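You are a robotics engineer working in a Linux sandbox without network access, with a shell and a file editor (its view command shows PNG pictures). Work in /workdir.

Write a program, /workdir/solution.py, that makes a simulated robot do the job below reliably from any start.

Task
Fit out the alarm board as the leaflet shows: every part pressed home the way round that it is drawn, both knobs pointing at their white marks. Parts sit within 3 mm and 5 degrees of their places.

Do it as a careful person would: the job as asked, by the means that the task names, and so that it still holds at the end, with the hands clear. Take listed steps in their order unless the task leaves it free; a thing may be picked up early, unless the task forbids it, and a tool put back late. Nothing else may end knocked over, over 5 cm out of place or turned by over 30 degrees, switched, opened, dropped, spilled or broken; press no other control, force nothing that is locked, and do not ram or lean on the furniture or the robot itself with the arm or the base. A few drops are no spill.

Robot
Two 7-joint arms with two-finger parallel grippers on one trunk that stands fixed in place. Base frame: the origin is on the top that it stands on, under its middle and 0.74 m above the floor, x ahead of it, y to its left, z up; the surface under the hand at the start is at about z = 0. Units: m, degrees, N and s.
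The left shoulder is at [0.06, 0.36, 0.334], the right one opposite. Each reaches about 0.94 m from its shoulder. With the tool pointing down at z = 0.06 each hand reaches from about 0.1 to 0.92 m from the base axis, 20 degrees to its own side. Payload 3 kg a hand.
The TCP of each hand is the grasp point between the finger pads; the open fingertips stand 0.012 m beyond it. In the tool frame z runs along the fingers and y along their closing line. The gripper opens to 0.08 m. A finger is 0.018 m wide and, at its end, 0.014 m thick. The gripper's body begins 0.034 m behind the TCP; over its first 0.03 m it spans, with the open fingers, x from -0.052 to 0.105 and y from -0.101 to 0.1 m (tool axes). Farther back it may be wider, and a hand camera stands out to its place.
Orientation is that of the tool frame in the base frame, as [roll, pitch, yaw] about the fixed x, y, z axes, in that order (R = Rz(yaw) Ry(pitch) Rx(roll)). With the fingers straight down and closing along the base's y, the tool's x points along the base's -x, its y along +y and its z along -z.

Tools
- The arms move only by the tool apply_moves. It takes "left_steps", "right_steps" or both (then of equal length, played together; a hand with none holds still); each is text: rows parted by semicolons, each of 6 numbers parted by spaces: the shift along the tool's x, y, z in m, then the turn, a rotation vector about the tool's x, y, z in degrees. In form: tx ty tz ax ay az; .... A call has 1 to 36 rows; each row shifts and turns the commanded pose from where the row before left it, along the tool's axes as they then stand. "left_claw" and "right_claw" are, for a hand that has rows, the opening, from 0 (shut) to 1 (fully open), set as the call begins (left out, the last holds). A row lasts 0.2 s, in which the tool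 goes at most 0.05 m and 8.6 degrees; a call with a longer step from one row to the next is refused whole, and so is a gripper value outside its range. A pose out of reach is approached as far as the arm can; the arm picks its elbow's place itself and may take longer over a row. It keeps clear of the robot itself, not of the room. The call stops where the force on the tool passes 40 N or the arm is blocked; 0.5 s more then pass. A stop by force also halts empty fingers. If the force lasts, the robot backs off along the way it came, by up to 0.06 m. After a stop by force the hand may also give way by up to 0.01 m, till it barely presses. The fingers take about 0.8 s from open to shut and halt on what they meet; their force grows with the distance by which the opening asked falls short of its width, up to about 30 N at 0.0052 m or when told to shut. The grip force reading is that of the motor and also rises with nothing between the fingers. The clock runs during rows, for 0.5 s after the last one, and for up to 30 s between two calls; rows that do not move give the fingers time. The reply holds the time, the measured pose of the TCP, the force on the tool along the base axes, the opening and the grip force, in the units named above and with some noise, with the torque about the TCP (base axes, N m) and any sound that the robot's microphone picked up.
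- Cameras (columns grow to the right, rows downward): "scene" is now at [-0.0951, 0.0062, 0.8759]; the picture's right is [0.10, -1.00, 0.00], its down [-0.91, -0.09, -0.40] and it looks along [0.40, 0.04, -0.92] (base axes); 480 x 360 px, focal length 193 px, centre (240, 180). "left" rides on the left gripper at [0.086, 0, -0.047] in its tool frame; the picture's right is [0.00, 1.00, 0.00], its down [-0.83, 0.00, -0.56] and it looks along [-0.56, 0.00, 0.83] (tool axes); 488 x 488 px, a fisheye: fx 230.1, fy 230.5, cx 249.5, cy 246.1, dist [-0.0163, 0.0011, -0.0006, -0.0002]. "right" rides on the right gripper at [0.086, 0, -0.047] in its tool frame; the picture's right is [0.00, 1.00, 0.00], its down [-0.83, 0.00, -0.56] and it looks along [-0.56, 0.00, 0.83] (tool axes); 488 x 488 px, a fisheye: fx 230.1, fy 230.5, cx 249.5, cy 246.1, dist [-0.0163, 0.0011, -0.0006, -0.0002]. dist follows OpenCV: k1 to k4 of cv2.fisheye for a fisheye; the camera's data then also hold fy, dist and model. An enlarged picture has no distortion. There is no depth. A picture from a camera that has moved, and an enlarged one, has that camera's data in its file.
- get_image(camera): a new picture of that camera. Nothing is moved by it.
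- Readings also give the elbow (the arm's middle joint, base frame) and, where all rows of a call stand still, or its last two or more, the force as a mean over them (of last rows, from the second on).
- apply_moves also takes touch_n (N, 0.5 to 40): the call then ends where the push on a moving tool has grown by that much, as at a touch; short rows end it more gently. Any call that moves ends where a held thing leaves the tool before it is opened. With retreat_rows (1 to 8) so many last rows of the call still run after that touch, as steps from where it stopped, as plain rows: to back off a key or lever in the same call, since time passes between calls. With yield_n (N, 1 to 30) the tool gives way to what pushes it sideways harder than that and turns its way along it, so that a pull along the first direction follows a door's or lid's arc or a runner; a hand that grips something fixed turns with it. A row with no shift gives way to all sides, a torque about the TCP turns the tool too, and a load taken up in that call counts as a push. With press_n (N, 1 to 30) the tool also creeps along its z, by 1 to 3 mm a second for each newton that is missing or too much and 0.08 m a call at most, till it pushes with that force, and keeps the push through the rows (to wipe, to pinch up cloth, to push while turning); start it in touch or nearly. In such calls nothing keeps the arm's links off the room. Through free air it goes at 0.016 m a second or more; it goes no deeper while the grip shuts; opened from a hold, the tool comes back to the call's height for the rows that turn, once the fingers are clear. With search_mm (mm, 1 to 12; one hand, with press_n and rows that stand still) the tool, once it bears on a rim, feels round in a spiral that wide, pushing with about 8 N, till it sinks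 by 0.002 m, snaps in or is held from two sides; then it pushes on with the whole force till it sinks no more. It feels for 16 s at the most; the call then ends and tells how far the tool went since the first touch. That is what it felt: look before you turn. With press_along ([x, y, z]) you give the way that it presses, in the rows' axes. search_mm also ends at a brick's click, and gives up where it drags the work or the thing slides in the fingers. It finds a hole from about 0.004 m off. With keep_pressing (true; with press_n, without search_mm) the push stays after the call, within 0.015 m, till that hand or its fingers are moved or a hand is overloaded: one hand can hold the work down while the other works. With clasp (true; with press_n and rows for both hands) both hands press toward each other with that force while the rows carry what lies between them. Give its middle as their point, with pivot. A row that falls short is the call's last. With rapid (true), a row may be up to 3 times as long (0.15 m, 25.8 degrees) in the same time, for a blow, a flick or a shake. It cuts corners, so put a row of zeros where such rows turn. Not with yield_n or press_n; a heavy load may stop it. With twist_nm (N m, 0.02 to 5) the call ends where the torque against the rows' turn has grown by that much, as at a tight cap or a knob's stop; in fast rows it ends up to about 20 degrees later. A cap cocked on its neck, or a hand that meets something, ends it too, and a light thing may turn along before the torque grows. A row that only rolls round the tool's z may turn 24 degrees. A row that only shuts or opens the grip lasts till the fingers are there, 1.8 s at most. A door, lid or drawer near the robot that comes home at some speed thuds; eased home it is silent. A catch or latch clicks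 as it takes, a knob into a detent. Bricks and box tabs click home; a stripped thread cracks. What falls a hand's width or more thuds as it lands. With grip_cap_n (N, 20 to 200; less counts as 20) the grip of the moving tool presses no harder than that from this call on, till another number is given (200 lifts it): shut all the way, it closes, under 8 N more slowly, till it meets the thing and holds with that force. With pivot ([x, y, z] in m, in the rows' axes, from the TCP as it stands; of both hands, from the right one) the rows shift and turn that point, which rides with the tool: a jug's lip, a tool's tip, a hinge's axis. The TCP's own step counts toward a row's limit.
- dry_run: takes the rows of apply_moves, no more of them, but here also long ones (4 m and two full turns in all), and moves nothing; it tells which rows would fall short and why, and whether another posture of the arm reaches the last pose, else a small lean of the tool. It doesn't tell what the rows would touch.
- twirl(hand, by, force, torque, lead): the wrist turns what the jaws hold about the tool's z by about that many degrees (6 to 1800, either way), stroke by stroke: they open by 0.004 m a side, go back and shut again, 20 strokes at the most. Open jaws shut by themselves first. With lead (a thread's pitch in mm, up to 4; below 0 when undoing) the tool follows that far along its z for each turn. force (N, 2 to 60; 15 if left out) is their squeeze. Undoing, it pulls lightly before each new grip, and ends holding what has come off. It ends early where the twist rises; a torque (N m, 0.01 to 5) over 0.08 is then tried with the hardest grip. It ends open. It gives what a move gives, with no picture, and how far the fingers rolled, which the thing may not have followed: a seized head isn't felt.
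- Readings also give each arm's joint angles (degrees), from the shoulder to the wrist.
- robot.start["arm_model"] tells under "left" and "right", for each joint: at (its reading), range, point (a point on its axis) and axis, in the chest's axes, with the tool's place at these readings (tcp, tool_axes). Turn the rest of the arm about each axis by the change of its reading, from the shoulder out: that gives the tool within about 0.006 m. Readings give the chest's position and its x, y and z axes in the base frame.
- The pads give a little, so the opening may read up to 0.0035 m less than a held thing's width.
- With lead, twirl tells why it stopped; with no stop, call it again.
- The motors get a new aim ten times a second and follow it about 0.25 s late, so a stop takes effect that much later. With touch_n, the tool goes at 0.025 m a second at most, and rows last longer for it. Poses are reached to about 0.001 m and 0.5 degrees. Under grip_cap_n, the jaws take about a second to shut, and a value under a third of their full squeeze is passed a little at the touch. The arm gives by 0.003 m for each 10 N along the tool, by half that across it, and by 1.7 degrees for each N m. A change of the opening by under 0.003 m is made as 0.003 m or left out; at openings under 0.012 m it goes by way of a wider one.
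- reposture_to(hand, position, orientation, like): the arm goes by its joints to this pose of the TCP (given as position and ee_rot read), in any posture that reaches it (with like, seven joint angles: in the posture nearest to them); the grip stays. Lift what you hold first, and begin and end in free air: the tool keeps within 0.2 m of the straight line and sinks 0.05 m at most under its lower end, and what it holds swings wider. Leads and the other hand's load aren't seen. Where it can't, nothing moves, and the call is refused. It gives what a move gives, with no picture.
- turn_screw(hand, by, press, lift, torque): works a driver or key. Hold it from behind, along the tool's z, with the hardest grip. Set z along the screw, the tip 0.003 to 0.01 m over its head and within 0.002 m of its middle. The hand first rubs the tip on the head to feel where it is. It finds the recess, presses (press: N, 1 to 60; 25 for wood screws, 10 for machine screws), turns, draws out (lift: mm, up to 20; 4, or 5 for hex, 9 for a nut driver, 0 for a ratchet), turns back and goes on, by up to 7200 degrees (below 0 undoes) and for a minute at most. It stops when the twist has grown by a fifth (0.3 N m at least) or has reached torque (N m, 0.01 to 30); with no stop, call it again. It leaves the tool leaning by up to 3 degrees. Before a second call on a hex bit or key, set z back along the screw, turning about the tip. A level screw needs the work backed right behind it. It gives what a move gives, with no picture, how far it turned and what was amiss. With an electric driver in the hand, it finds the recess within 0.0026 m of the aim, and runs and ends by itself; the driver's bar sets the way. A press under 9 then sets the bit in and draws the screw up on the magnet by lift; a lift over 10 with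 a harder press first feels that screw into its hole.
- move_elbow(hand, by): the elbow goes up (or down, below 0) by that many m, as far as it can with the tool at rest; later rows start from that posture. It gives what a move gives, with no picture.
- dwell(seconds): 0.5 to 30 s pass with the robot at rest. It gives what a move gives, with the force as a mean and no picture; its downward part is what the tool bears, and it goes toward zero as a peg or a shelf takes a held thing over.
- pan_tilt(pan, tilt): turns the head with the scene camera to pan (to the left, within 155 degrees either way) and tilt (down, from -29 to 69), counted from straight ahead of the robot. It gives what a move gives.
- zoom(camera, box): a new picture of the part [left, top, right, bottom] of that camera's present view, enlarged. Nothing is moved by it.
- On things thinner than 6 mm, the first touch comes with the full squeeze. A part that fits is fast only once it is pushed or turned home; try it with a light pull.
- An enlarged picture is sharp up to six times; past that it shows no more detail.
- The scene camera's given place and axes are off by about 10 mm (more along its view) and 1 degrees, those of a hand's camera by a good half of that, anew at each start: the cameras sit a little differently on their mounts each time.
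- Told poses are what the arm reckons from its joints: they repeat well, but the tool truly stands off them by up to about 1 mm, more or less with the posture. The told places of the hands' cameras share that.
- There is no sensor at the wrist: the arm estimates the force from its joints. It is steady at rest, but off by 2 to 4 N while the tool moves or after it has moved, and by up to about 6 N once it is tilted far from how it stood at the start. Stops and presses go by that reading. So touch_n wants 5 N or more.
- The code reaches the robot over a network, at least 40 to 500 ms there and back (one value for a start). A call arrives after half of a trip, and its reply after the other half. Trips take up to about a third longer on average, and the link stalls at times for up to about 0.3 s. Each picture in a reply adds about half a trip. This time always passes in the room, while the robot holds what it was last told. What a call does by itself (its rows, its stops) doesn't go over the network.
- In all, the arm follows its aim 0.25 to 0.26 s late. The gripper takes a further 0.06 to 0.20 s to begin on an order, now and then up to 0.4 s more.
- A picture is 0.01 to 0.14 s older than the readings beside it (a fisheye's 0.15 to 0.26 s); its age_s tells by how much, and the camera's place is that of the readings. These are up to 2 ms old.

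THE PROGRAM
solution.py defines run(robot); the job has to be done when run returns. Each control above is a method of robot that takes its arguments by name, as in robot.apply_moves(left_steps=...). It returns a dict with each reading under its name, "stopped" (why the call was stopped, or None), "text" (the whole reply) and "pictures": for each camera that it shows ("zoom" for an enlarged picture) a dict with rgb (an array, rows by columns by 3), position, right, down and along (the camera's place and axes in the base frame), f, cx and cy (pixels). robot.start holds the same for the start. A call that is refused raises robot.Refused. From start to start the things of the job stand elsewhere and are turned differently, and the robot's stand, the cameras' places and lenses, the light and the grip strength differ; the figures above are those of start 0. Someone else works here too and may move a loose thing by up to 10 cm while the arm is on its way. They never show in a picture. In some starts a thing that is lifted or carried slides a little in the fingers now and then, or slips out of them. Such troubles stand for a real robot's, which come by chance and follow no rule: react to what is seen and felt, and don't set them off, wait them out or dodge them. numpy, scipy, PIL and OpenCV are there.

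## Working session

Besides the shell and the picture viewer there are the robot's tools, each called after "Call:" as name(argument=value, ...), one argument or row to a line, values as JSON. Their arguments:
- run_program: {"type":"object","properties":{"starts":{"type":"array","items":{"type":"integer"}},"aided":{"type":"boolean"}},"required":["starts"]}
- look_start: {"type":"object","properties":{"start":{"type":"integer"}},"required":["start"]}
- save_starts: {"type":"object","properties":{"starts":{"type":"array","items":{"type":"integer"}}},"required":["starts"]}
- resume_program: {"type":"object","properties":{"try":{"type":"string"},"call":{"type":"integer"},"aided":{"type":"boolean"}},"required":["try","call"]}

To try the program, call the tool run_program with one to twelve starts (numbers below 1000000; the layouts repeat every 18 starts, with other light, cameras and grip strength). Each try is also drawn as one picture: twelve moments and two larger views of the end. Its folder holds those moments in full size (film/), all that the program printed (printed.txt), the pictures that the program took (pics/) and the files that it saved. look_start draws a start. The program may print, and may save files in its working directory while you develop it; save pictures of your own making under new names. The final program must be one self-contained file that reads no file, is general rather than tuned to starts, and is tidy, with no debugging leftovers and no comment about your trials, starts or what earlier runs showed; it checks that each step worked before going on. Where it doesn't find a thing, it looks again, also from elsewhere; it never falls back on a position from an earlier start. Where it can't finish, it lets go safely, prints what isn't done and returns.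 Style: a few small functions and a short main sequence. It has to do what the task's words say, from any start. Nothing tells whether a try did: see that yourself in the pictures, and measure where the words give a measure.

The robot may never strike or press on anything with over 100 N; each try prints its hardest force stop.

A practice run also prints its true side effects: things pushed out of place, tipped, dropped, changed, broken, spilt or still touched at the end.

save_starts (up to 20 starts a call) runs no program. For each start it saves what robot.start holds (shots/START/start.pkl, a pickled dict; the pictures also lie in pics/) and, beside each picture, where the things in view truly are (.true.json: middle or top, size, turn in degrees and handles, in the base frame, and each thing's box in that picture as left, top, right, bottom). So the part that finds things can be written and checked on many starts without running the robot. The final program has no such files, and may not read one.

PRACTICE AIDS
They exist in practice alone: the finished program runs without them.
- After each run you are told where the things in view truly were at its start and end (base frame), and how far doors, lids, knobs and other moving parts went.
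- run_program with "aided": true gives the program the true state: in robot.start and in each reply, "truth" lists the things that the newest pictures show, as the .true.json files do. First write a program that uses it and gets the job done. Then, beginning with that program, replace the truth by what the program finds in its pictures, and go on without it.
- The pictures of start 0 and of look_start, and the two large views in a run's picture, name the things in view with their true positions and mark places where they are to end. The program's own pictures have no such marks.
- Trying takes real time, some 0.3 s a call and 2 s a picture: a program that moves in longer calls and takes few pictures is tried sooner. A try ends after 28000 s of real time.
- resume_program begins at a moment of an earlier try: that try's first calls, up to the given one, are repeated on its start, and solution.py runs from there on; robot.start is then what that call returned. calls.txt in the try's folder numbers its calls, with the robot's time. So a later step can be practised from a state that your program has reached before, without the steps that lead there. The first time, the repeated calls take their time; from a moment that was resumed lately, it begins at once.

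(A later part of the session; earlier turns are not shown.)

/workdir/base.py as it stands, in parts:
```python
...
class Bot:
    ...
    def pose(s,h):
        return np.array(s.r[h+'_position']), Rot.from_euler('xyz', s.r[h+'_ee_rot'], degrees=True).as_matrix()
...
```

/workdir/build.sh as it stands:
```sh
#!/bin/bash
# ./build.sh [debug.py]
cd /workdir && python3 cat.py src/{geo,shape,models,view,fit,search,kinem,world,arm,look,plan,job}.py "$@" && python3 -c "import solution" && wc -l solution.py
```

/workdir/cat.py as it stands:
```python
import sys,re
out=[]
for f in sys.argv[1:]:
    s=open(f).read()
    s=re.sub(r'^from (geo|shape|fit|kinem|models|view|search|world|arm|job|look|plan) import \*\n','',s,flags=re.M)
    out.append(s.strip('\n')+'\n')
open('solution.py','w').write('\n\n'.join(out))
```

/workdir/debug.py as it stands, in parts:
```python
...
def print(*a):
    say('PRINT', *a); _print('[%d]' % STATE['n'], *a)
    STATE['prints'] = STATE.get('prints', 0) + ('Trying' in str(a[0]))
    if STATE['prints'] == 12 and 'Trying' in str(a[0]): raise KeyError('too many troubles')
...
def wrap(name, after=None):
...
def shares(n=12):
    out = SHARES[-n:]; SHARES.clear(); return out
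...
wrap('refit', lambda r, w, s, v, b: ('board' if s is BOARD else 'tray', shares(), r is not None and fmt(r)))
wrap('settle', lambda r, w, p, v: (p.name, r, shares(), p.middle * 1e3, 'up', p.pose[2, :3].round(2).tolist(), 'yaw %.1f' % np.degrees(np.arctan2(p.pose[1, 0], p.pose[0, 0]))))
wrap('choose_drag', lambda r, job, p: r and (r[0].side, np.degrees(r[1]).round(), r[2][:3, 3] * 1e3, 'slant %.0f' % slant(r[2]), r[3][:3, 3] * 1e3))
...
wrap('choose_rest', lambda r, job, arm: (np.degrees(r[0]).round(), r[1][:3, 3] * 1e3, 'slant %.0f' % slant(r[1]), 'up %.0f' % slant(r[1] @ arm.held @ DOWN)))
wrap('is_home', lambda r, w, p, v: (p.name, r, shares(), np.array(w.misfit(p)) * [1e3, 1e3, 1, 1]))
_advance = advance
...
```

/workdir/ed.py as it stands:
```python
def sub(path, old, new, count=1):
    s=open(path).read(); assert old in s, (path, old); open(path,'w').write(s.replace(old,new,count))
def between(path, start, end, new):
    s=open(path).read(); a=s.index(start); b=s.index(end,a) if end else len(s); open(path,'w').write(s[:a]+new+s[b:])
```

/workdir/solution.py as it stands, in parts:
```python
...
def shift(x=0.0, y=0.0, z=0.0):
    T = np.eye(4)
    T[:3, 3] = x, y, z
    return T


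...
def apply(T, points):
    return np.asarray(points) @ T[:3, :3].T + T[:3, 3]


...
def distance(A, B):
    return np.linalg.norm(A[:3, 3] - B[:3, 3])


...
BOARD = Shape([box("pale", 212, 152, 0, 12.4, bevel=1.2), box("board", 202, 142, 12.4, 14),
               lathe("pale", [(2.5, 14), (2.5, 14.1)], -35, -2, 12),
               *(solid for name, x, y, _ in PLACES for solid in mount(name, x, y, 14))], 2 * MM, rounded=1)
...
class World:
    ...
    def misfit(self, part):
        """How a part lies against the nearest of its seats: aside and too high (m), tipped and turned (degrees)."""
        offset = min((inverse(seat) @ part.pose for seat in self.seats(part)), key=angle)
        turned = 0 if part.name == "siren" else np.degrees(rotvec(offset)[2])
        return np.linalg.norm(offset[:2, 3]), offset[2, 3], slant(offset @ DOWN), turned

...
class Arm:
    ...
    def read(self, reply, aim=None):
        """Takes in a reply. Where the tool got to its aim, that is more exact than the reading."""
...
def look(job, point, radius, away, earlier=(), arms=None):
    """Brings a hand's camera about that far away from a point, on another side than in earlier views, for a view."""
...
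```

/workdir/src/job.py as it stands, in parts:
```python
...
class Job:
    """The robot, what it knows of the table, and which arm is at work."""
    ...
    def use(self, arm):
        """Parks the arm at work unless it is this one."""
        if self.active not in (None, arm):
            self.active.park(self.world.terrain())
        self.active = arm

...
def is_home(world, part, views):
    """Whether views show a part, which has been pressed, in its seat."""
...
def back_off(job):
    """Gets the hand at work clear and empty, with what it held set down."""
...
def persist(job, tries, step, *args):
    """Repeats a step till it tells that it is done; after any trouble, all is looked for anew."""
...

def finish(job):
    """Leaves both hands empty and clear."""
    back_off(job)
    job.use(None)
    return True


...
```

```bash
cd /workdir && python3 - <<'E'
from ed import *
between('src/job.py', 'def finish(job):', None, '''def fit_out(job):
    """Takes the parts that are not done home, in the leaflet's order."""
    for part in job.world.parts:
        part.done = part.done or persist(job, 12, advance, part)


def inspect(job):
    """Looks the board over. Parts that do not show in their seats are to be seen to again, and so are the knobs."""
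    world, seen = job.world, []
    for x, y in ((-0.05, 0.025), (0.05, 0.025), (0.05, -0.025), (-0.05, -0.025)):
        view = look(job, apply(world.fixtures[BOARD], [x, y, 0.02]), 0.08, 0.15)
        near = [part for part in world.parts if distance(part.place, shift(x, y, 0.02)) < 0.055 and part not in seen]
        seen += [part for part in near if part.name != "knob" and is_home(world, part, [view])]
    for part in world.parts:
        part.done = part in seen
    return True


def finish(job):
    """Leaves both hands empty and clear."""
    back_off(job)
    job.use(None)
    return True


def run(robot):
    job = Job(robot)
    if persist(job, 4, get_ready):
        fit_out(job)
        persist(job, 3, inspect)
        fit_out(job)
    persist(job, 3, finish)
    missing = [part.name for part in job.world.parts if not part.done]
    print("Not done: " + ", ".join(missing) if missing else "All parts are home.")
''')
sub('debug.py', "wrap('settle', lambda r, w, p, v: (p.name, r, shares(), p.middle * 1e3, 'up', p.pose[2, :3].round(2).tolist(), 'yaw %.1f' % np.degrees(np.arctan2(p.pose[1, 0], p.pose[0, 0]))))",
 "wrap('settle', lambda r, w, p, v, *g: (p.name, r, shares(), p.pose is not None and (p.middle * 1e3, 'up', p.pose[2, :3].round(2).tolist(), 'yaw %.1f' % np.degrees(np.arctan2(p.pose[1, 0], p.pose[0, 0])))))\nwrap('comb', lambda r, job, p: (p.name, p.pose is not None))\nwrap('inspect', lambda r, job: [p.name for p in job.world.parts if not p.done])")
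sub('debug.py', "np.array(w.misfit(p)) * [1e3, 1e3, 1, 1]", "p.pose is not None and np.array(w.misfit(p)) * [1e3, 1e3, 1, 1]")
E
nproc; free -g | head -2; ./build.sh debug.py exp8.py; python3 -c "import ast;ast.parse(open('solution.py').read())"
(timeout 550 python3 - settle 027_start100 027_start101 027_start102 < bench.py > tmp/b1.txt 2>&1 &) ; (timeout 550 python3 - settle 027_start103 027_start104 027_start105 < bench.py > tmp/b2.txt 2>&1 &); sleep 1; echo
```

```text
2
               total        used        free      shared  buff/cache   available
Mem:               3           0           3           0           0           3
1996 solution.py
```

```bash
cd /workdir && sleep 540; cat tmp/b1.txt tmp/b2.txt
```

```text
Traceback (most recent call last):
  File "<stdin>", line 34, in <module>
  File "<stdin>", line 17, in cases
  File "/workdir/rp.py", line 9, in __init__
    s.dir = sorted(glob.glob('runs/%s*' % name))[0]; d = pickle.load(open(s.dir + '/log.pkl', 'rb')); s.__dict__.update(d)
                                                                     ~~~~^^^^^^^^^^^^^^^^^^^^^^^^^^
FileNotFoundError: [Errno 2] No such file or directory: 'runs/027_start100/log.pkl'
Traceback (most recent call last):
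  File "<stdin>", line 34, in <module>
  File "<stdin>", line 17, in cases
  File "/workdir/rp.py", line 9, in __init__
    s.dir = sorted(glob.glob('runs/%s*' % name))[0]; d = pickle.load(open(s.dir + '/log.pkl', 'rb')); s.__dict__.update(d)
                                                                     ~~~~^^^^^^^^^^^^^^^^^^^^^^^^^^
FileNotFoundError: [Errno 2] No such file or directory: 'runs/027_start103/log.pkl'
```

```bash
cd /workdir && ls runs/*/log.pkl | tr '\n' ' '; (timeout 500 python3 - settle 026_start31 026_start32 026_start33 < bench.py > tmp/b1.txt 2>&1 &) ; timeout 500 python3 - settle 026_start34 026_start35 026_start36 < bench.py > tmp/b2.txt 2>&1 ; sleep 20; cat tmp/b1.txt tmp/b2.txt
```

```text
runs/004_start0/log.pkl runs/005_start0/log.pkl runs/007_start0/log.pkl runs/008_start1/log.pkl runs/009_start11/log.pkl runs/009_start12/log.pkl runs/009_start15/log.pkl runs/009_start16/log.pkl runs/009_start17/log.pkl runs/009_start2/log.pkl runs/009_start3/log.pkl runs/009_start6/log.pkl runs/009_start8/log.pkl runs/009_start9/log.pkl runs/010_start0/log.pkl runs/011_start0/log.pkl runs/012_start0/log.pkl runs/013_start0/log.pkl runs/014_start0/log.pkl runs/015_start1/log.pkl runs/015_start2/log.pkl runs/018_start12/log.pkl runs/019_start12/log.pkl runs/020_start1/log.pkl runs/020_start12/log.pkl runs/020_start17/log.pkl runs/020_start2/log.pkl runs/021_start3/log.pkl runs/021_start4/log.pkl runs/021_start5/log.pkl runs/021_start6/log.pkl runs/021_start7/log.pkl runs/021_start8/log.pkl runs/023_start10/log.pkl runs/023_start11/log.pkl runs/023_start12/log.pkl runs/023_start7/log.pkl runs/023_start8/log.pkl runs/023_start9/log.pkl runs/024_start0/log.pkl runs/024_start13/log.pkl runs/024_start14/log.pkl runs/024_start15/log.pkl runs/024_start17/log.pkl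 runs/024_start19/log.pkl runs/024_start21/log.pkl runs/024_start22/log.pkl runs/024_start24/log.pkl runs/025_start16/log.pkl runs/025_start19/log.pkl runs/025_start20/log.pkl runs/025_start23/log.pkl runs/025_start25/log.pkl runs/025_start26/log.pkl runs/025_start27/log.pkl runs/025_start28/log.pkl runs/025_start29/log.pkl runs/025_start30/log.pkl runs/025_start31/log.pkl runs/025_start32/log.pkl runs/026_start23/log.pkl runs/026_start27/log.pkl runs/026_start33/log.pkl runs/026_start34/log.pkl runs/026_start35/log.pkl runs/026_start36/log.pkl runs/026_start37/log.pkl runs/026_start38/log.pkl runs/026_start39/log.pkl runs/026_start40/log.pkl runs/026_start41/log.pkl runs/026_start42/log.pkl runs/028_start200/log.pkl runs/028_start201/log.pkl runs/028_start202/log.pkl runs/028_start203/log.pkl runs/028_start204/log.pkl runs/028_start205/log.pkl runs/028_start206/log.pkl runs/028_start207/log.pkl Traceback (most recent call last):
  File "<stdin>", line 34, in <module>
  File "<stdin>", line 17, in cases
  File "/workdir/rp.py", line 9, in __init__
    s.dir = sorted(glob.glob('runs/%s*' % name))[0]; d = pickle.load(open(s.dir + '/log.pkl', 'rb')); s.__dict__.update(d)
            ~~~~~~~~~~~~~~~~~~~~~~~~~~~~~~~~~~~~^^^
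IndexError: list index out of range
77 failed 0 median [1.1 0.3 0.3] 90% [1.7 0.8 0.7] 277s
```

```bash
cd /workdir; ./build.sh debug.py exp8.py; rm -rf runs/*/pics
```

```text
1996 solution.py
```

Call:
run_program(
  starts=[208,209,210,211,212,213,214,215],
  aided=true,
)

```text
start 208: the program ran to its end; ended at 3184 s after 2012 calls; force stops 3, the hardest at 40 N; side effects: none; picture: runs/029_start208/film.png
truly, at the start (base frame, m): alarm board middle [0.278, -0.013, 0.016], turned -118.0 degrees; memory chip middle [0.299, 0.327, 0.011], turned 47.0 degrees; controller module middle [0.326, 0.189, 0.014], turned -90.0 degrees; blue relay middle [0.361, 0.298, 0.014], turned 119.0 degrees; round siren middle [0.336, -0.193, 0.017], turned 44.0 degrees; display module middle [0.396, 0.211, 0.014], turned -90.0 degrees; motion sensor middle [0.416, -0.256, 0.019], turned -97.0 degrees; smoke sensor middle [0.425, -0.305, 0.018], turned -90.0 degrees; green terminal block middle [0.329, -0.287, 0.013], turned 91.0 degrees; pointer knob middle [0.25, 0.26, 0.013], turned 127.0 degrees; pointer knob middle [0.256, 0.186, 0.013], turned -90.0 degrees; red key top middle [0.25, -0.316, 0.011], turned 15.0 degrees; green key top middle [0.277, -0.267, 0.011], turned 91.0 degrees; alarm leaflet middle [0.622, 0.048, 0.133], turned -87.0 degrees; beige parts tray middle [0.326, 0.241, 0.007], turned -90.0 degrees; grey parts tray middle [0.355, -0.28, 0.007], turned -90.0 degrees
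truly, at the end (base frame, m): alarm board middle [0.271, -0.012, 0.016], turned -118.0 degrees; memory chip middle [0.275, 0.0, 0.021], turned -118.0 degrees; controller module middle [0.302, 0.049, 0.023], turned -118.0 degrees; blue relay middle [0.254, -0.04, 0.027], turned -118.0 degrees; round siren middle [0.235, -0.076, 0.027], turned 61.0 degrees; display module middle [0.335, 0.013, 0.023], turned -118.0 degrees; motion sensor middle [0.301, -0.055, 0.029], turned -120.0 degrees; smoke sensor middle [0.277, -0.099, 0.027], turned -118.0 degrees; green terminal block middle [0.19, -0.066, 0.027], turned -118.0 degrees; pointer knob middle [0.268, 0.079, 0.029], turned -117.0 degrees; pointer knob middle [0.25, 0.045, 0.029], turned -118.0 degrees; red key top middle [0.234, 0.015, 0.025], turned -28.0 degrees; yellow key top middle [0.22, -0.011, 0.025], turned -118.0 degrees; green key top middle [0.205, -0.037, 0.025], turned 62.0 degrees
[112] Trying again: let fall on purpose
[282] Trying again: let fall on purpose
[796] Trying again: let fall on purpose
[844] Trying again: it is not where it was
[1160] Trying again: let fall on purpose
[1331] Trying again: let fall on purpose
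[1539] Trying again: let fall on purpose
[1643] Trying again: let fall on purpose
[2012] All parts are home.
calls 2012 clock 3184.3 real 3529 cpu 684 ['565396']

start 209: the program ran to its end; ended at 2138 s after 1353 calls; force stops 3, the hardest at 40 N; side effects: none; picture: runs/029_start209/film.png
truly, at the start (base frame, m): alarm board middle [0.315, -0.07, 0.016], turned -90.0 degrees; memory chip middle [0.401, 0.261, 0.011], turned 13.0 degrees; controller module middle [0.41, 0.308, 0.008], turned 180.0 degrees; blue relay middle [0.31, 0.314, 0.009], turned -1.0 degrees; round siren middle [0.355, -0.216, 0.017], turned 180.0 degrees; display module middle [0.427, 0.193, 0.013], turned 165.0 degrees; motion sensor middle [0.434, -0.175, 0.013], turned -164.0 degrees; smoke sensor middle [0.316, -0.314, 0.017], turned -133.0 degrees; green terminal block middle [0.377, -0.32, 0.013], turned 28.0 degrees; pointer knob middle [0.231, 0.104, 0.013], turned 141.0 degrees; red key top middle [0.258, -0.344, 0.011], turned -66.0 degrees; yellow key top middle [0.283, -0.402, 0.011], turned -52.0 degrees; green key top middle [0.285, -0.255, 0.011], turned -90.0 degrees; alarm leaflet middle [0.624, -0.114, 0.133], turned -88.0 degrees; grey parts tray middle [0.355, -0.31, 0.007], turned -90.0 degrees; beige parts tray middle [0.333, 0.179, 0.007], turned -89.0 degrees
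truly, at the end (base frame, m): alarm board middle [0.311, -0.073, 0.016], turned -90.0 degrees; memory chip middle [0.309, -0.06, 0.021], turned -90.0 degrees; controller module middle [0.309, -0.005, 0.023], turned -90.0 degrees; blue relay middle [0.309, -0.105, 0.027], turned -90.0 degrees; round siren middle [0.309, -0.147, 0.027], turned -180.0 degrees; display module middle [0.355, -0.021, 0.023], turned -89.0 degrees; motion sensor middle [0.357, -0.096, 0.029], turned -90.0 degrees; smoke sensor middle [0.357, -0.146, 0.027], turned -90.0 degrees; green terminal block middle [0.266, -0.159, 0.027], turned -90.0 degrees; pointer knob middle [0.265, 0.005, 0.029], turned -89.0 degrees; pointer knob middle [0.265, -0.033, 0.029], turned -90.0 degrees; red key top middle [0.265, -0.067, 0.025], turned 90.0 degrees; yellow key top middle [0.265, -0.097, 0.025], turned 180.0 degrees; green key top middle [0.265, -0.127, 0.025], turned -90.0 degrees
[295] Trying again: let fall on purpose
[447] Trying again: let fall on purpose
[649] Trying again: let fall on purpose
[815] Trying again: the right arm was stopped on its way
[953] Trying again: let fall on purpose
[987] Trying again: the fingers missed it
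[1030] Trying again: the left arm was stopped on its way
[1160] Trying again: let fall on purpose
[1353] All parts are home.
calls 1353 clock 2137.6 real 2497 cpu 515 ['378772']

start 210: the program ran to its end; ended at 2007 s after 1371 calls; force stops 1, the hardest at 40 N; side effects: none; picture: runs/029_start210/film.png
truly, at the start (base frame, m): alarm board middle [0.26, 0.02, 0.016], turned -10.0 degrees; memory chip middle [0.322, 0.362, 0.011], turned -179.0 degrees; controller module middle [0.407, 0.233, 0.014], turned -72.0 degrees; blue relay middle [0.469, 0.293, 0.014], turned 177.0 degrees; round siren middle [0.371, -0.207, 0.017], turned -127.0 degrees; display module middle [0.411, 0.326, 0.014], turned -65.0 degrees; motion sensor middle [0.309, -0.162, 0.019], turned -3.0 degrees; smoke sensor middle [0.331, -0.086, 0.01], turned -1.0 degrees; green terminal block middle [0.355, -0.255, 0.018], turned -90.0 degrees; pointer knob middle [0.251, 0.239, 0.013], turned 62.0 degrees; alarm leaflet middle [0.607, 0.04, 0.133], turned -88.0 degrees; beige parts tray middle [0.355, 0.29, 0.007], turned -90.0 degrees; grey parts tray middle [0.355, -0.23, 0.007], turned -90.0 degrees
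truly, at the end (base frame, m): alarm board middle [0.26, 0.014, 0.016], turned -11.0 degrees; memory chip middle [0.248, 0.015, 0.021], turned -11.0 degrees; controller module middle [0.193, 0.026, 0.023], turned -11.0 degrees; blue relay middle [0.292, 0.006, 0.027], turned -11.0 degrees; round siren middle [0.332, -0.002, 0.027], turned 170.0 degrees; display module middle [0.218, 0.068, 0.023], turned -11.0 degrees; motion sensor middle [0.293, 0.055, 0.029], turned -11.0 degrees; smoke sensor middle [0.342, 0.045, 0.027], turned -10.0 degrees; green terminal block middle [0.336, -0.047, 0.027], turned -11.0 degrees; pointer knob middle [0.212, -0.023, 0.029], turned -12.0 degrees; pointer knob middle [0.175, -0.016, 0.029], turned -10.0 degrees; red key top middle [0.245, -0.03, 0.025], turned 169.0 degrees; yellow key top middle [0.275, -0.035, 0.025], turned -11.0 degrees; green key top middle [0.304, -0.041, 0.025], turned 79.0 degrees
[236] Trying again: let fall on purpose
[391] Trying again: let fall on purpose
[514] Trying again: let fall on purpose
[565] Trying again: the right arm was stopped on its way
[731] Trying again: let fall on purpose
[1137] Trying again: let fall on purpose
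[1371] All parts are home.
calls 1371 clock 2007.3 real 2297 cpu 482 ['468468']

start 211: the program ran to its end; ended at 2342 s after 1388 calls; force stops 1, the hardest at 40 N; side effects: none; picture: runs/029_start211/film.png
truly, at the start (base frame, m): alarm board middle [0.387, 0.042, 0.016], turned 89.0 degrees; memory chip middle [0.46, 0.303, 0.011], turned 60.0 degrees; controller module middle [0.293, 0.218, 0.013], turned -123.0 degrees; blue relay middle [0.386, 0.321, 0.014], turned 156.0 degrees; round siren middle [0.396, -0.099, 0.012], turned 83.0 degrees; display module middle [0.425, 0.21, 0.014], turned -143.0 degrees; motion sensor middle [0.369, -0.224, 0.019], turned 80.0 degrees; smoke sensor middle [0.381, -0.158, 0.017], turned 38.0 degrees; green terminal block middle [0.301, -0.215, 0.013], turned 155.0 degrees; pointer knob middle [0.248, 0.326, 0.013], turned -30.0 degrees; pointer knob middle [0.24, 0.274, 0.013], turned -50.0 degrees; red key top middle [0.246, -0.284, 0.011], turned -24.0 degrees; yellow key top middle [0.285, -0.285, 0.011], turned -90.0 degrees; beige parts tray middle [0.355, 0.29, 0.007], turned -90.0 degrees; alarm leaflet middle [0.615, 0.039, 0.133], turned -93.0 degrees; grey parts tray middle [0.355, -0.23, 0.007], turned -90.0 degrees
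truly, at the end (base frame, m): alarm board middle [0.382, 0.034, 0.016], turned 89.0 degrees; memory chip middle [0.384, 0.022, 0.021], turned 88.0 degrees; controller module middle [0.383, -0.034, 0.023], turned 88.0 degrees; blue relay middle [0.385, 0.067, 0.027], turned -93.0 degrees; round siren middle [0.386, 0.108, 0.027], turned 89.0 degrees; display module middle [0.337, -0.016, 0.023], turned 88.0 degrees; motion sensor middle [0.337, 0.059, 0.029], turned 89.0 degrees; smoke sensor middle [0.338, 0.109, 0.027], turned 89.0 degrees; green terminal block middle [0.43, 0.119, 0.027], turned 88.0 degrees; pointer knob middle [0.427, -0.045, 0.029], turned 89.0 degrees; pointer knob middle [0.428, -0.007, 0.029], turned 89.0 degrees; red key top middle [0.428, 0.027, 0.025], turned 89.0 degrees; yellow key top middle [0.429, 0.057, 0.025], turned 90.0 degrees; green key top middle [0.43, 0.087, 0.025], turned -1.0 degrees
[97] Trying again: let fall on purpose
[246] Trying again: let fall on purpose
[445] Trying again: let fall on purpose
[672] Trying again: let fall on purpose
[982] Trying again: let fall on purpose
[1163] Trying again: let fall on purpose
[1296] Trying again: let fall on purpose
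[1388] All parts are home.
calls 1388 clock 2341.7 real 2641 cpu 533 ['396316']

start 212: the program ran to its end; ended at 2641 s after 1481 calls; force stops 1, the hardest at 40 N; side effects: none; picture: runs/029_start212/film.png
truly, at the start (base frame, m): alarm board middle [0.264, -0.059, 0.016], turned 6.0 degrees; memory chip middle [0.305, 0.131, 0.011], turned -69.0 degrees; controller module middle [0.399, 0.235, 0.014], turned -87.0 degrees; blue relay middle [0.315, 0.274, 0.014], turned -4.0 degrees; round siren middle [0.336, -0.315, 0.017], turned -173.0 degrees; display module middle [0.403, 0.088, 0.014], turned 69.0 degrees; motion sensor middle [0.404, -0.302, 0.019], turned -67.0 degrees; smoke sensor middle [0.425, -0.355, 0.018], turned -90.0 degrees; green terminal block middle [0.355, -0.355, 0.018], turned -90.0 degrees; yellow key top middle [0.238, -0.38, 0.011], turned -77.0 degrees; green key top middle [0.285, -0.275, 0.011], turned -90.0 degrees; alarm leaflet middle [0.618, -0.024, 0.133], turned -91.0 degrees; grey parts tray middle [0.355, -0.33, 0.007], turned -90.0 degrees
truly, at the end (base frame, m): alarm board middle [0.264, -0.058, 0.016], turned 6.0 degrees; memory chip middle [0.252, -0.062, 0.021], turned 6.0 degrees; controller module middle [0.196, -0.068, 0.023], turned 7.0 degrees; blue relay middle [0.297, -0.057, 0.027], turned 6.0 degrees; round siren middle [0.357, 0.375, 0.016], turned 130.0 degrees; display module middle [0.398, 0.091, 0.014], turned 59.0 degrees; motion sensor middle [0.404, -0.302, 0.019], turned -67.0 degrees; smoke sensor middle [0.425, -0.355, 0.018], turned -90.0 degrees; green terminal block middle [0.355, -0.355, 0.018], turned -90.0 degrees; pointer knob middle [0.25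, 0.245, 0.013], turned -18.0 degrees; pointer knob middle [0.25, 0.155, 0.013], turned 15.0 degrees; red key top middle [0.202, -0.366, 0.006], turned 15.0 degrees; yellow key top middle [0.238, -0.38, 0.011], turned -78.0 degrees; green key top middle [0.285, -0.275, 0.011], turned -90.0 degrees; alarm leaflet middle [0.618, -0.024, 0.133], turned -91.0 degrees; beige parts tray middle [0.341, 0.177, 0.007], turned -96.0 degrees
[116] Trying again: let fall on purpose
[270] Trying again: let fall on purpose
[435] Trying again: let fall on purpose
[630] Trying again: let fall on purpose
[674] Trying again: the fingers missed it
[835] Trying again: the fingers missed it
[969] Trying again: the siren is not where it was
[1006] Trying again: the siren is not where it was
[1045] Trying again: the siren is not where it was
[1085] Trying again: the siren is not where it was
[1217] Trying again: the siren is not where it was
[1254] Trying again: the siren is not where it was
[1435] Trying again: the siren is not where it was
[1478] Trying again: the left hand did not get through
[1481] Trying again: a part slipped out
t_out
    part.done = part.done or persist(job, 12, advance, part)
                             ~~~~~~~^^^^^^^^^^^^^^^^^^^^^^^^
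  File "solution.py", line 1808, in persist
    print("Trying again:", trouble)
    ~~~~~^^^^^^^^^^^^^^^^^^^^^^^^^^
  File "solution.py", line 1870, in print
    if STATE['prints'] == 12 and 'Trying' in str(a[0]): raise KeyError('too many troubles')
                                                        ^^^^^^^^^^^^^^^^^^^^^^^^^^^^^^^^^^^
KeyError: 'too many troubles'

calls 1481 clock 2640.8 real 2856 cpu 644 ['496272']

start 213: the program ran to its end; ended at 2122 s after 1299 calls; force stops 0; side effects: none; picture: runs/029_start213/film.png
truly, at the start (base frame, m): alarm board middle [0.252, -0.004, 0.016], turned -12.0 degrees; memory chip middle [0.249, 0.226, 0.011], turned -120.0 degrees; controller module middle [0.275, 0.327, 0.013], turned 161.0 degrees; blue relay middle [0.406, 0.263, 0.014], turned -7.0 degrees; round siren middle [0.354, -0.14, 0.012], turned -37.0 degrees; display module middle [0.359, 0.212, 0.014], turned -93.0 degrees; motion sensor middle [0.257, -0.139, 0.014], turned -170.0 degrees; smoke sensor middle [0.32, -0.271, 0.017], turned -54.0 degrees; green terminal block middle [0.318, -0.184, 0.014], turned -105.0 degrees; pointer knob middle [0.201, 0.254, 0.013], turned 55.0 degrees; alarm leaflet middle [0.562, -0.01, 0.133], turned -86.0 degrees; grey parts tray middle [0.305, -0.28, 0.007], turned -90.0 degrees; beige parts tray middle [0.291, 0.245, 0.007], turned -93.0 degrees; orange t-shirt middle [0.324, 0.517, 0.007], its own corners (two of the hem, then the upper outer ends) [[0.187, 0.384, 0.011], [0.462, 0.384, 0.011], [0.372, 0.492, 0.005], [0.277, 0.494, 0.005]], the middle of its top edge [0.325, 0.405, 0.006], 44% lying open
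truly, at the end (base frame, m): alarm board middle [0.249, -0.005, 0.016], turned -12.0 degrees; memory chip middle [0.237, -0.005, 0.021], turned -13.0 degrees; controller module middle [0.182, 0.007, 0.023], turned -12.0 degrees; blue relay middle [0.281, -0.014, 0.027], turned 168.0 degrees; round siren middle [0.321, -0.023, 0.027], turned -11.0 degrees; display module middle [0.208, 0.049, 0.023], turned -12.0 degrees; motion sensor middle [0.283, 0.035, 0.029], turned -12.0 degrees; smoke sensor middle [0.331, 0.024, 0.027], turned -12.0 degrees; green terminal block middle [0.324, -0.068, 0.027], turned -12.0 degrees; pointer knob middle [0.163, -0.034, 0.029], turned -14.0 degrees; pointer knob middle [0.201, -0.042, 0.029], turned -12.0 degrees; red key top middle [0.234, -0.049, 0.025], turned 168.0 degrees; yellow key top middle [0.263, -0.055, 0.025], turned 168.0 degrees; green key top middle [0.292, -0.062, 0.025], turned -102.0 degrees
[104] Trying again: let fall on purpose
[228] Trying again: let fall on purpose
[423] Trying again: let fall on purpose
[668] Trying again: let fall on purpose
[934] Trying again: let fall on purpose
[1121] Trying again: let fall on purpose
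[1299] All parts are home.
calls 1299 clock 2121.6 real 2361 cpu 448 ['347216']

start 214: the program ran to its end; ended at 2572 s after 1612 calls; force stops 2, the hardest at 40 N; side effects: none; picture: runs/029_start214/film.png
truly, at the start (base frame, m): alarm board middle [0.352, 0.152, 0.016], turned -179.0 degrees; memory chip middle [0.467, 0.352, 0.011], turned -2.0 degrees; controller module middle [0.409, 0.313, 0.013], turned -163.0 degrees; blue relay middle [0.4, 0.481, 0.014], turned 150.0 degrees; round siren middle [0.353, -0.056, 0.017], turned 98.0 degrees; display module middle [0.42, 0.396, 0.014], turned -2.0 degrees; motion sensor middle [0.344, 0.017, 0.014], turned 159.0 degrees; smoke sensor middle [0.429, 0.008, 0.012], turned -56.0 degrees; green terminal block middle [0.35, -0.101, 0.013], turned -95.0 degrees; pointer knob middle [0.272, 0.485, 0.013], turned 138.0 degrees; pointer knob middle [0.257, 0.343, 0.013], turned 44.0 degrees; alarm leaflet middle [0.596, 0.122, 0.133], turned -90.0 degrees; orange t-shirt middle [0.374, 0.667, 0.007], its own corners (two of the hem, then the upper outer ends) [[0.237, 0.534, 0.011], [0.512, 0.534, 0.011], [0.422, 0.642, 0.005], [0.327, 0.644, 0.005]], the middle of its top edge [0.375, 0.555, 0.006], 44% lying open; beige parts tray middle [0.355, 0.39, 0.007], turned -90.0 degrees; grey parts tray middle [0.355, -0.13, 0.007], turned -90.0 degrees
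truly, at the end (base frame, m): alarm board middle [0.35, 0.152, 0.016], turned -179.0 degrees; memory chip middle [0.362, 0.154, 0.022], turned -179.0 degrees; controller module middle [0.418, 0.155, 0.023], turned 180.0 degrees; blue relay middle [0.317, 0.154, 0.027], turned 1.0 degrees; round siren middle [0.276, 0.153, 0.027], turned -178.0 degrees; display module middle [0.403, 0.108, 0.023], turned -179.0 degrees; motion sensor middle [0.326, 0.106, 0.029], turned -179.0 degrees; smoke sensor middle [0.276, 0.105, 0.027], turned -179.0 degrees; green terminal block middle [0.263, 0.197, 0.027], turned -179.0 degrees; pointer knob middle [0.427, 0.199, 0.029], turned 179.0 degrees; pointer knob middle [0.389, 0.198, 0.029], turned -179.0 degrees; red key top middle [0.355, 0.198, 0.025], turned -179.0 degrees; yellow key top middle [0.325, 0.198, 0.025], turned 90.0 degrees; green key top middle [0.295, 0.197, 0.025], turned 1.0 degrees
[106] Trying again: let fall on purpose
[220] Trying again: let fall on purpose
[397] Trying again: let fall on purpose
[602] Trying again: let fall on purpose
[687] Trying again: let fall on purpose
[836] Trying again: let fall on purpose
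[1028] Trying again: let fall on purpose
[1182] Trying again: let fall on purpose
[1418] Trying again: let fall on purpose
[1612] All parts are home.
calls 1612 clock 2571.6 real 2957 cpu 643 ['394744']

start 215: the program ran to its end; ended at 4215 s after 2157 calls; force stops 1, the hardest at 40 N; side effects: none; picture: runs/029_start215/film.png
truly, at the start (base frame, m): alarm board middle [0.329, -0.171, 0.016], turned -81.0 degrees; memory chip middle [0.471, 0.163, 0.011], turned 80.0 degrees; controller module middle [0.378, 0.125, 0.013], turned -92.0 degrees; blue relay middle [0.318, -0.002, 0.014], turned 151.0 degrees; round siren middle [0.334, -0.35, 0.017], turned -116.0 degrees; display module middle [0.433, 0.006, 0.014], turned 137.0 degrees; motion sensor middle [0.426, -0.337, 0.019], turned 0.0 degrees; smoke sensor middle [0.332, -0.403, 0.017], turned -63.0 degrees; green terminal block middle [0.406, -0.383, 0.013], turned 95.0 degrees; pointer knob middle [0.204, 0.075, 0.008], turned 82.0 degrees; pointer knob middle [0.283, 0.059, 0.013], turned 66.0 degrees; red key top middle [0.161, -0.503, 0.006], turned -97.0 degrees; yellow key top middle [0.245, -0.511, 0.011], turned 68.0 degrees; green key top middle [0.154, -0.452, 0.006], turned -136.0 degrees; alarm leaflet middle [0.617, -0.104, 0.133], turned -90.0 degrees; beige parts tray middle [0.355, 0.09, 0.007], turned -90.0 degrees
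truly, at the end (base frame, m): alarm board middle [0.25, -0.152, 0.016], turned -82.0 degrees; memory chip middle [0.247, -0.141, 0.021], turned -81.0 degrees; controller module middle [0.239, -0.085, 0.023], turned -83.0 degrees; blue relay middle [0.253, -0.185, 0.027], turned -82.0 degrees; round siren middle [0.259, -0.226, 0.027], turned -81.0 degrees; display module middle [0.287, -0.095, 0.023], turned -82.0 degrees; motion sensor middle [0.299, -0.17, 0.029], turned -82.0 degrees; smoke sensor middle [0.306, -0.219, 0.027], turned -82.0 degrees; green terminal block middle [0.217, -0.244, 0.027], turned -81.0 degrees; pointer knob middle [0.199, -0.119, 0.029], turned -82.0 degrees; pointer knob middle [0.194, -0.082, 0.029], turned -82.0 degrees; red key top middle [0.204, -0.153, 0.025], turned 9.0 degrees; yellow key top middle [0.208, -0.183, 0.025], turned 8.0 degrees; green key top middle [0.154, -0.452, 0.006], turned -136.0 degrees; beige parts tray middle [0.355, 0.09, 0.007], turned -90.0 degrees; alarm leaflet middle [0.617, -0.104, 0.133], turned -90.0 degrees
[36] Trying again: the board is not seen well
[228] Trying again: the right arm was stopped on its way
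[384] Trying again: let fall on purpose
[474] Trying again: let fall on purpose
[597] Trying again: let fall on purpose
[759] Trying again: let fall on purpose
[802] Trying again: the left hand did not get through
[844] Trying again: the terminal block is not where it was
[885] Trying again: the fingers missed it
[994] Trying again: the terminal block is not where it was
[1037] Trying again: the fingers missed it
[1085] Trying again: the fingers missed it
[1191] Trying again: let fall on purpose
[1523] Trying again: let fall on purpose
[1709] Trying again: it is not where it was
[1745] Trying again: no hand gets at the green key
[1787] Trying again: the green key is not where it was
[1829] Trying again: it is not where it was
[1865] Trying again: no hand gets at the green key
[1936] Trying again: the fingers missed it
[1982] Trying again: the fingers missed it
[2027] Trying again: it is not where it was
[2070] Trying again: it is not where it was
[2106] Trying again: no hand gets at the green key
[2157] Trying again: it is not where it was
t_out
    part.done = part.done or persist(job, 12, advance, part)
                             ~~~~~~~^^^^^^^^^^^^^^^^^^^^^^^^
  File "solution.py", line 1808, in persist
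    print("Trying again:", trouble)
    ~~~~~^^^^^^^^^^^^^^^^^^^^^^^^^^
  File "solution.py", line 1870, in print
    if STATE['prints'] == 12 and 'Trying' in str(a[0]): raise KeyError('too many troubles')
                                                        ^^^^^^^^^^^^^^^^^^^^^^^^^^^^^^^^^^^
KeyError: 'too many troubles'

calls 2157 clock 4214.9 real 4175 cpu 1029 ['478424']
```

```bash
cd /workdir; rm -rf runs/*/pics; cat tr.sh; ./tr.sh 029_start212 620 1090 190 | grep -v "refit\|apply_moves" | head -90
```

```text
#!/bin/bash
# tr.sh run from to : compact trace
awk -F'[][]' -v a=${2:-0} -v b=${3:-99999} '$2>=a && $2<=b' runs/$1*/trace.txt | grep -v -E "overview|refit \(tray|sight_board|choose_seat \(|touch_n: 9" | cut -c1-${4:-170}
[624] take_hold ([94], width 22.1) 0s
[627] check_hold (True, [96, 96, 96, 65, 78, 93, 98, 97, 84, 96], [ 0.1 0.3 -0.9][-0.  0.1 -4. ], w 22.1) 0s
[630] DROPPED siren [-15.  10.7  0. ]
[630] PRINT Trying again: let fall on purpose
[654] find_parts ([], sir[260 35 13] dis[405 89 13] smo[ 427 -355  14] mot[ 404 -300  19] ter[ 356 -354  17] kno[252 157 12] kno[250 246 14] red[ 202 -364  6] yel[ 238 -378  12] gre[ 285 -27
[654] ===== siren
[666] settle (siren, np.True_, [52, 52, 46, 52, 94, 94, 94, 94, 67, 68, 67, 68], ([260.8, 34.5, 11.4]), up, [0.2, 0.98, 0.0], yaw 115.7)) 3s
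[666] choose_grasp (right, q, [ 48.,  19.,  12., 135.,  5.,  44., -149.]), tip, [ 1.3, 4.7, 15.6]), in-part 72, world 18, w 23.0) 0s
[674] take_hold TROUBLE the fingers missed it
[674] PRINT Trying again: the fingers missed it
[698] find_parts ([], sir[259 36 13] dis[405 89 12] smo[ 427 -355  14] mot[ 404 -300  19] ter[ 355 -354  17] kno[251 156 12] kno[250 246 13] red[ 202 -364  7] yel[ 238 -378  12] gre[ 285 -27
[698] ===== siren
[710] settle (siren, np.True_, [48, 53, 48, 46, 58, 58, 58, 57, 58, 58, 59, 58], ([263.3, 32.2, 11.2]), up, [-0.83, 0.55, -0.12], yaw -138.3)) 3s
[710] choose_grasp (right, q, [ 59., 29., 15., 122., -37., 70., -22.]), tip, [-0.4, 0.2, 15.3]), in-part 54, world 43, w 23.0) 1s
[724] take_hold ([50], width 22.1) 1s
[727] check_hold (True, [40, 52, 45, 31, 29, 24, 31, 37, 36, 25], [ 5.5 0.7 -0. ][ 1.1 -26.8 -2.4], w 22.1) 0s
[727] choose_seat None 0s
[727] choose_rest ([ 21.,  11.,  7., 148.,  10.,  48., -164.]), [ 355.1, -178.5,  24.8]), slant 27, up 0) 1s
[733] check_hold (True, [31, 32, 44, 32, 32, 36, 37, 34, 27, 53], [-0.3 0.8 0.5][ 1.5 1.6 -1.5], w 22.1) 1s
[737] ===== siren
[748] settle (siren, np.True_, [53, 50, 48, 60, 61, 60, 60, 61, 53, 54, 54, 54], ([ 347.4, -178.1,  10.8]), up, [-0.78, 0.06, 0.63], yaw 9.7)) 3s
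[748] choose_grasp (left, q, [42., 45., 11., 93., 28., 71., 28.]), tip, [-0.1, 0. , 15.5]), in-part 9, world 42, w 23.0) 2s
[761] take_hold ([45], width 22.1) 1s
[764] check_hold (True, [25, 28, 32, 22, 37, 40, 15, 15, 16, 15], [ 0.1 0.1 -1.1][ 0.7 -4.6 16.9], w 22.1) 0s
[769] check_hold (True, [38, 30, 44, 22, 23, 36, 36, 38, 24, 36], [-6.5 1.4 0.7][-0.7 22.5 0.8], w 22.1) 1s
[774] check_hold (True, [48, 45, 49, 44, 41, 40, 41, 39, 41, 41], [ 1.9 -0.5 -0.6][-1.7 13.3 0.8], w 22.1) 1s
[780]  pressed False siren tool-home [-2.  1.4 -4.5][ 0.1 -0.2 0.2] F [-5.  2.5 -3.7] w 22.1
[782]  pressed False siren tool-home [-6.7 -7.2 1.5][ 2.5 -0.7 3.4] F [-4.9 0.5 -1.1] w 22.1
[785] check_hold (True, [38, 40, 41, 28, 28, 35, 38, 36, 29, 34], [ 0.5 -0.4 0.5][ 0.6 16.9 -2.3], w 22.1) 1s
[791]  pressed False siren tool-home [-9.3 0.6 -4.7][-0.4 1.7 0.4] F [-14.6  1.  -3.3] w 22.1
[792]  pressed False siren tool-home [-13.8  0.  -2.1][0.3 2. 0.9] F [-6.7 0.5 -0.4] w 22.1
[795] check_hold (True, [46, 47, 26, 24, 22, 25, 28, 28, 20, 25], [ 3.2 -0.3 0.5][ 0.1 -19.3 -0.5], w 22.1) 1s
[801]  pressed False siren tool-home [-0.  1.3 -1.4][ 0.1 -0.4 0.5] F [-5.6 0.5 -4.6] w 22.1
[803]  pressed False siren tool-home [ 0.7 -1.4 -1. ][ 2.2 -0.7 3. ] F [-3.9 2.1 -1.3] w 22.1
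[807] is_home (siren, False, [39], [0., 0., 0., 0.])) 0s
[807] ===== siren
[818] settle (siren, np.False_, [50, 44, 50, 50, 49, 48, 48, 49, 36, 36, 36, 36], ([337.1, -51.5, 26.5]), up, [-0.0, -0.0, 1.0], yaw -173.9)) 4s
[824] settle (siren, np.True_, [41, 43, 43, 40, 48, 48, 49, 48, 50, 51, 50, 51], ([336.3, -48.6, 25.6]), up, [0.15, -0.15, 0.98], yaw -83.4)) 5s
[824] choose_grasp (left, q, [ 42., 17., 13., 140., 23., 22., 84.]), tip, [-0., 0., 11.]), in-part 0, world 12, w 23.0) 12s
[835] take_hold TROUBLE the fingers missed it
[835] PRINT Trying again: the fingers missed it
[859] find_parts ([], sirNone dis[405 89 13] smo[ 427 -354  15] mot[ 404 -300  18] ter[ 355 -354  17] kno[252 157 12] kno[250 246 13] red[ 202 -364  7] yel[ 238 -378  12] gre[ 285 -274  11])
[859] ===== siren
[871] settle (siren, np.False_, [46, 27, 22, 27, 40, 41, 40, 42, 36, 36, 37, 35], False) 3s
[871] comb (siren, False) 7s
[876] find_parts ([], sirNone) 2s
[879] find_parts ([], sirNone) 1s
[882] find_parts ([], sirNone) 1s
[886] find_parts ([], sirNone) 1s
[890] find_parts ([], sirNone) 1s
[895] find_parts ([], sirNone) 1s
[899] find_parts ([], sirNone) 1s
[903] find_parts ([], sirNone) 1s
[908] find_parts ([], sirNone) 1s
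[911] find_parts ([], sirNone) 1s
[914] find_parts ([], sirNone) 2s
[925] find_parts ([], sirNone) 1s
[929] find_parts ([], sirNone) 1s
[936] find_parts ([], sirNone) 1s
[943] find_parts ([], sirNone) 1s
[950] find_parts ([], sirNone) 1s
[955] find_parts ([], sir[ 407 -541  12]) 1s
[963] settle (siren, np.False_, [3, 4, 9, 5, 10, 10, 10, 10, 16, 12, 13, 12], ([ 406.9, -540.9,  12. ]), up, [0.03, -1.0, -0.02], yaw 49.4)) 2s
[969] settle (siren, np.False_, [14, 13, 11, 8, 14, 14, 14, 14, 14, 14, 14, 14], ([ 406.9, -540.9,  12. ]), up, [0.03, -1.0, -0.02], yaw 49.4)) 4s
[969] PRINT Trying again: the siren is not where it was
[991] find_parts ([], sir[360 379 13] dis[405 89 12] smo[ 427 -354  15] mot[ 404 -300  18] ter[ 356 -354  17] kno[250 246 13] kno[251 156 13] red[ 202 -364  6] yel[ 238 -378  12] gre[ 285 -2
[991] ===== siren
[1002] settle (siren, np.False_, [60, 57, 58, 60, 59, 59, 59, 60, 43, 44, 43, 44], ([360.3, 378.9, 12.5]), up, [-0.06, 0.2, -0.98], yaw -25.8)) 3s
[1006] settle (siren, np.False_, [48, 46, 43, 48, 49, 49, 49, 49, 76, 76, 75, 76], ([360.3, 378.9, 12.5]), up, [-0.06, 0.2, -0.98], yaw -25.8)) 4s
[1006] PRINT Trying again: the siren is not where it was
[1030] find_parts ([], sir[350 371 26] dis[405 89 12] smo[ 427 -354  15] mot[ 405 -301  17] ter[ 355 -354  17] kno[250 246 13] kno[252 157 12] red[ 202 -364  7] yel[ 238 -378  12] gre[ 285 -
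[1030] ===== siren
[1041] settle (siren, np.False_, [66, 67, 68, 66, 67, 66, 66, 67, 51, 52, 52, 52], ([350.1, 370.6, 25.6]), up, [0.08, -0.01, 1.0], yaw -141.6)) 2s
[1045] settle (siren, np.False_, [55, 70, 59, 56, 67, 67, 67, 67, 60, 60, 61, 63], ([350.1, 370.6, 25.6]), up, [0.08, -0.01, 1.0], yaw -141.6)) 3s
[1045] PRINT Trying again: the siren is not where it was
[1069] find_parts ([], sir[357 377 11] dis[405 89 12] smo[ 427 -355  14] mot[ 404 -300  18] ter[ 355 -354  17] kno[252 157 12] kno[250 246 13] red[ 202 -364  7] yel[ 238 -378  12] gre[ 285 -
[1069] ===== siren
[1081] settle (siren, np.False_, [56, 57, 55, 54, 55, 55, 55, 54, 80, 80, 80, 80], ([357.4, 376.7, 11.2]), up, [0.09, -0.02, 1.0], yaw -140.4)) 2s
[1085] settle (siren, np.False_, [43, 42, 43, 44, 78, 78, 78, 79, 47, 48, 47, 48], ([357.4, 376.7, 11.2]), up, [0.09, -0.02, 1.0], yaw -140.4)) 4s
[1085] PRINT Trying again: the siren is not where it was
```

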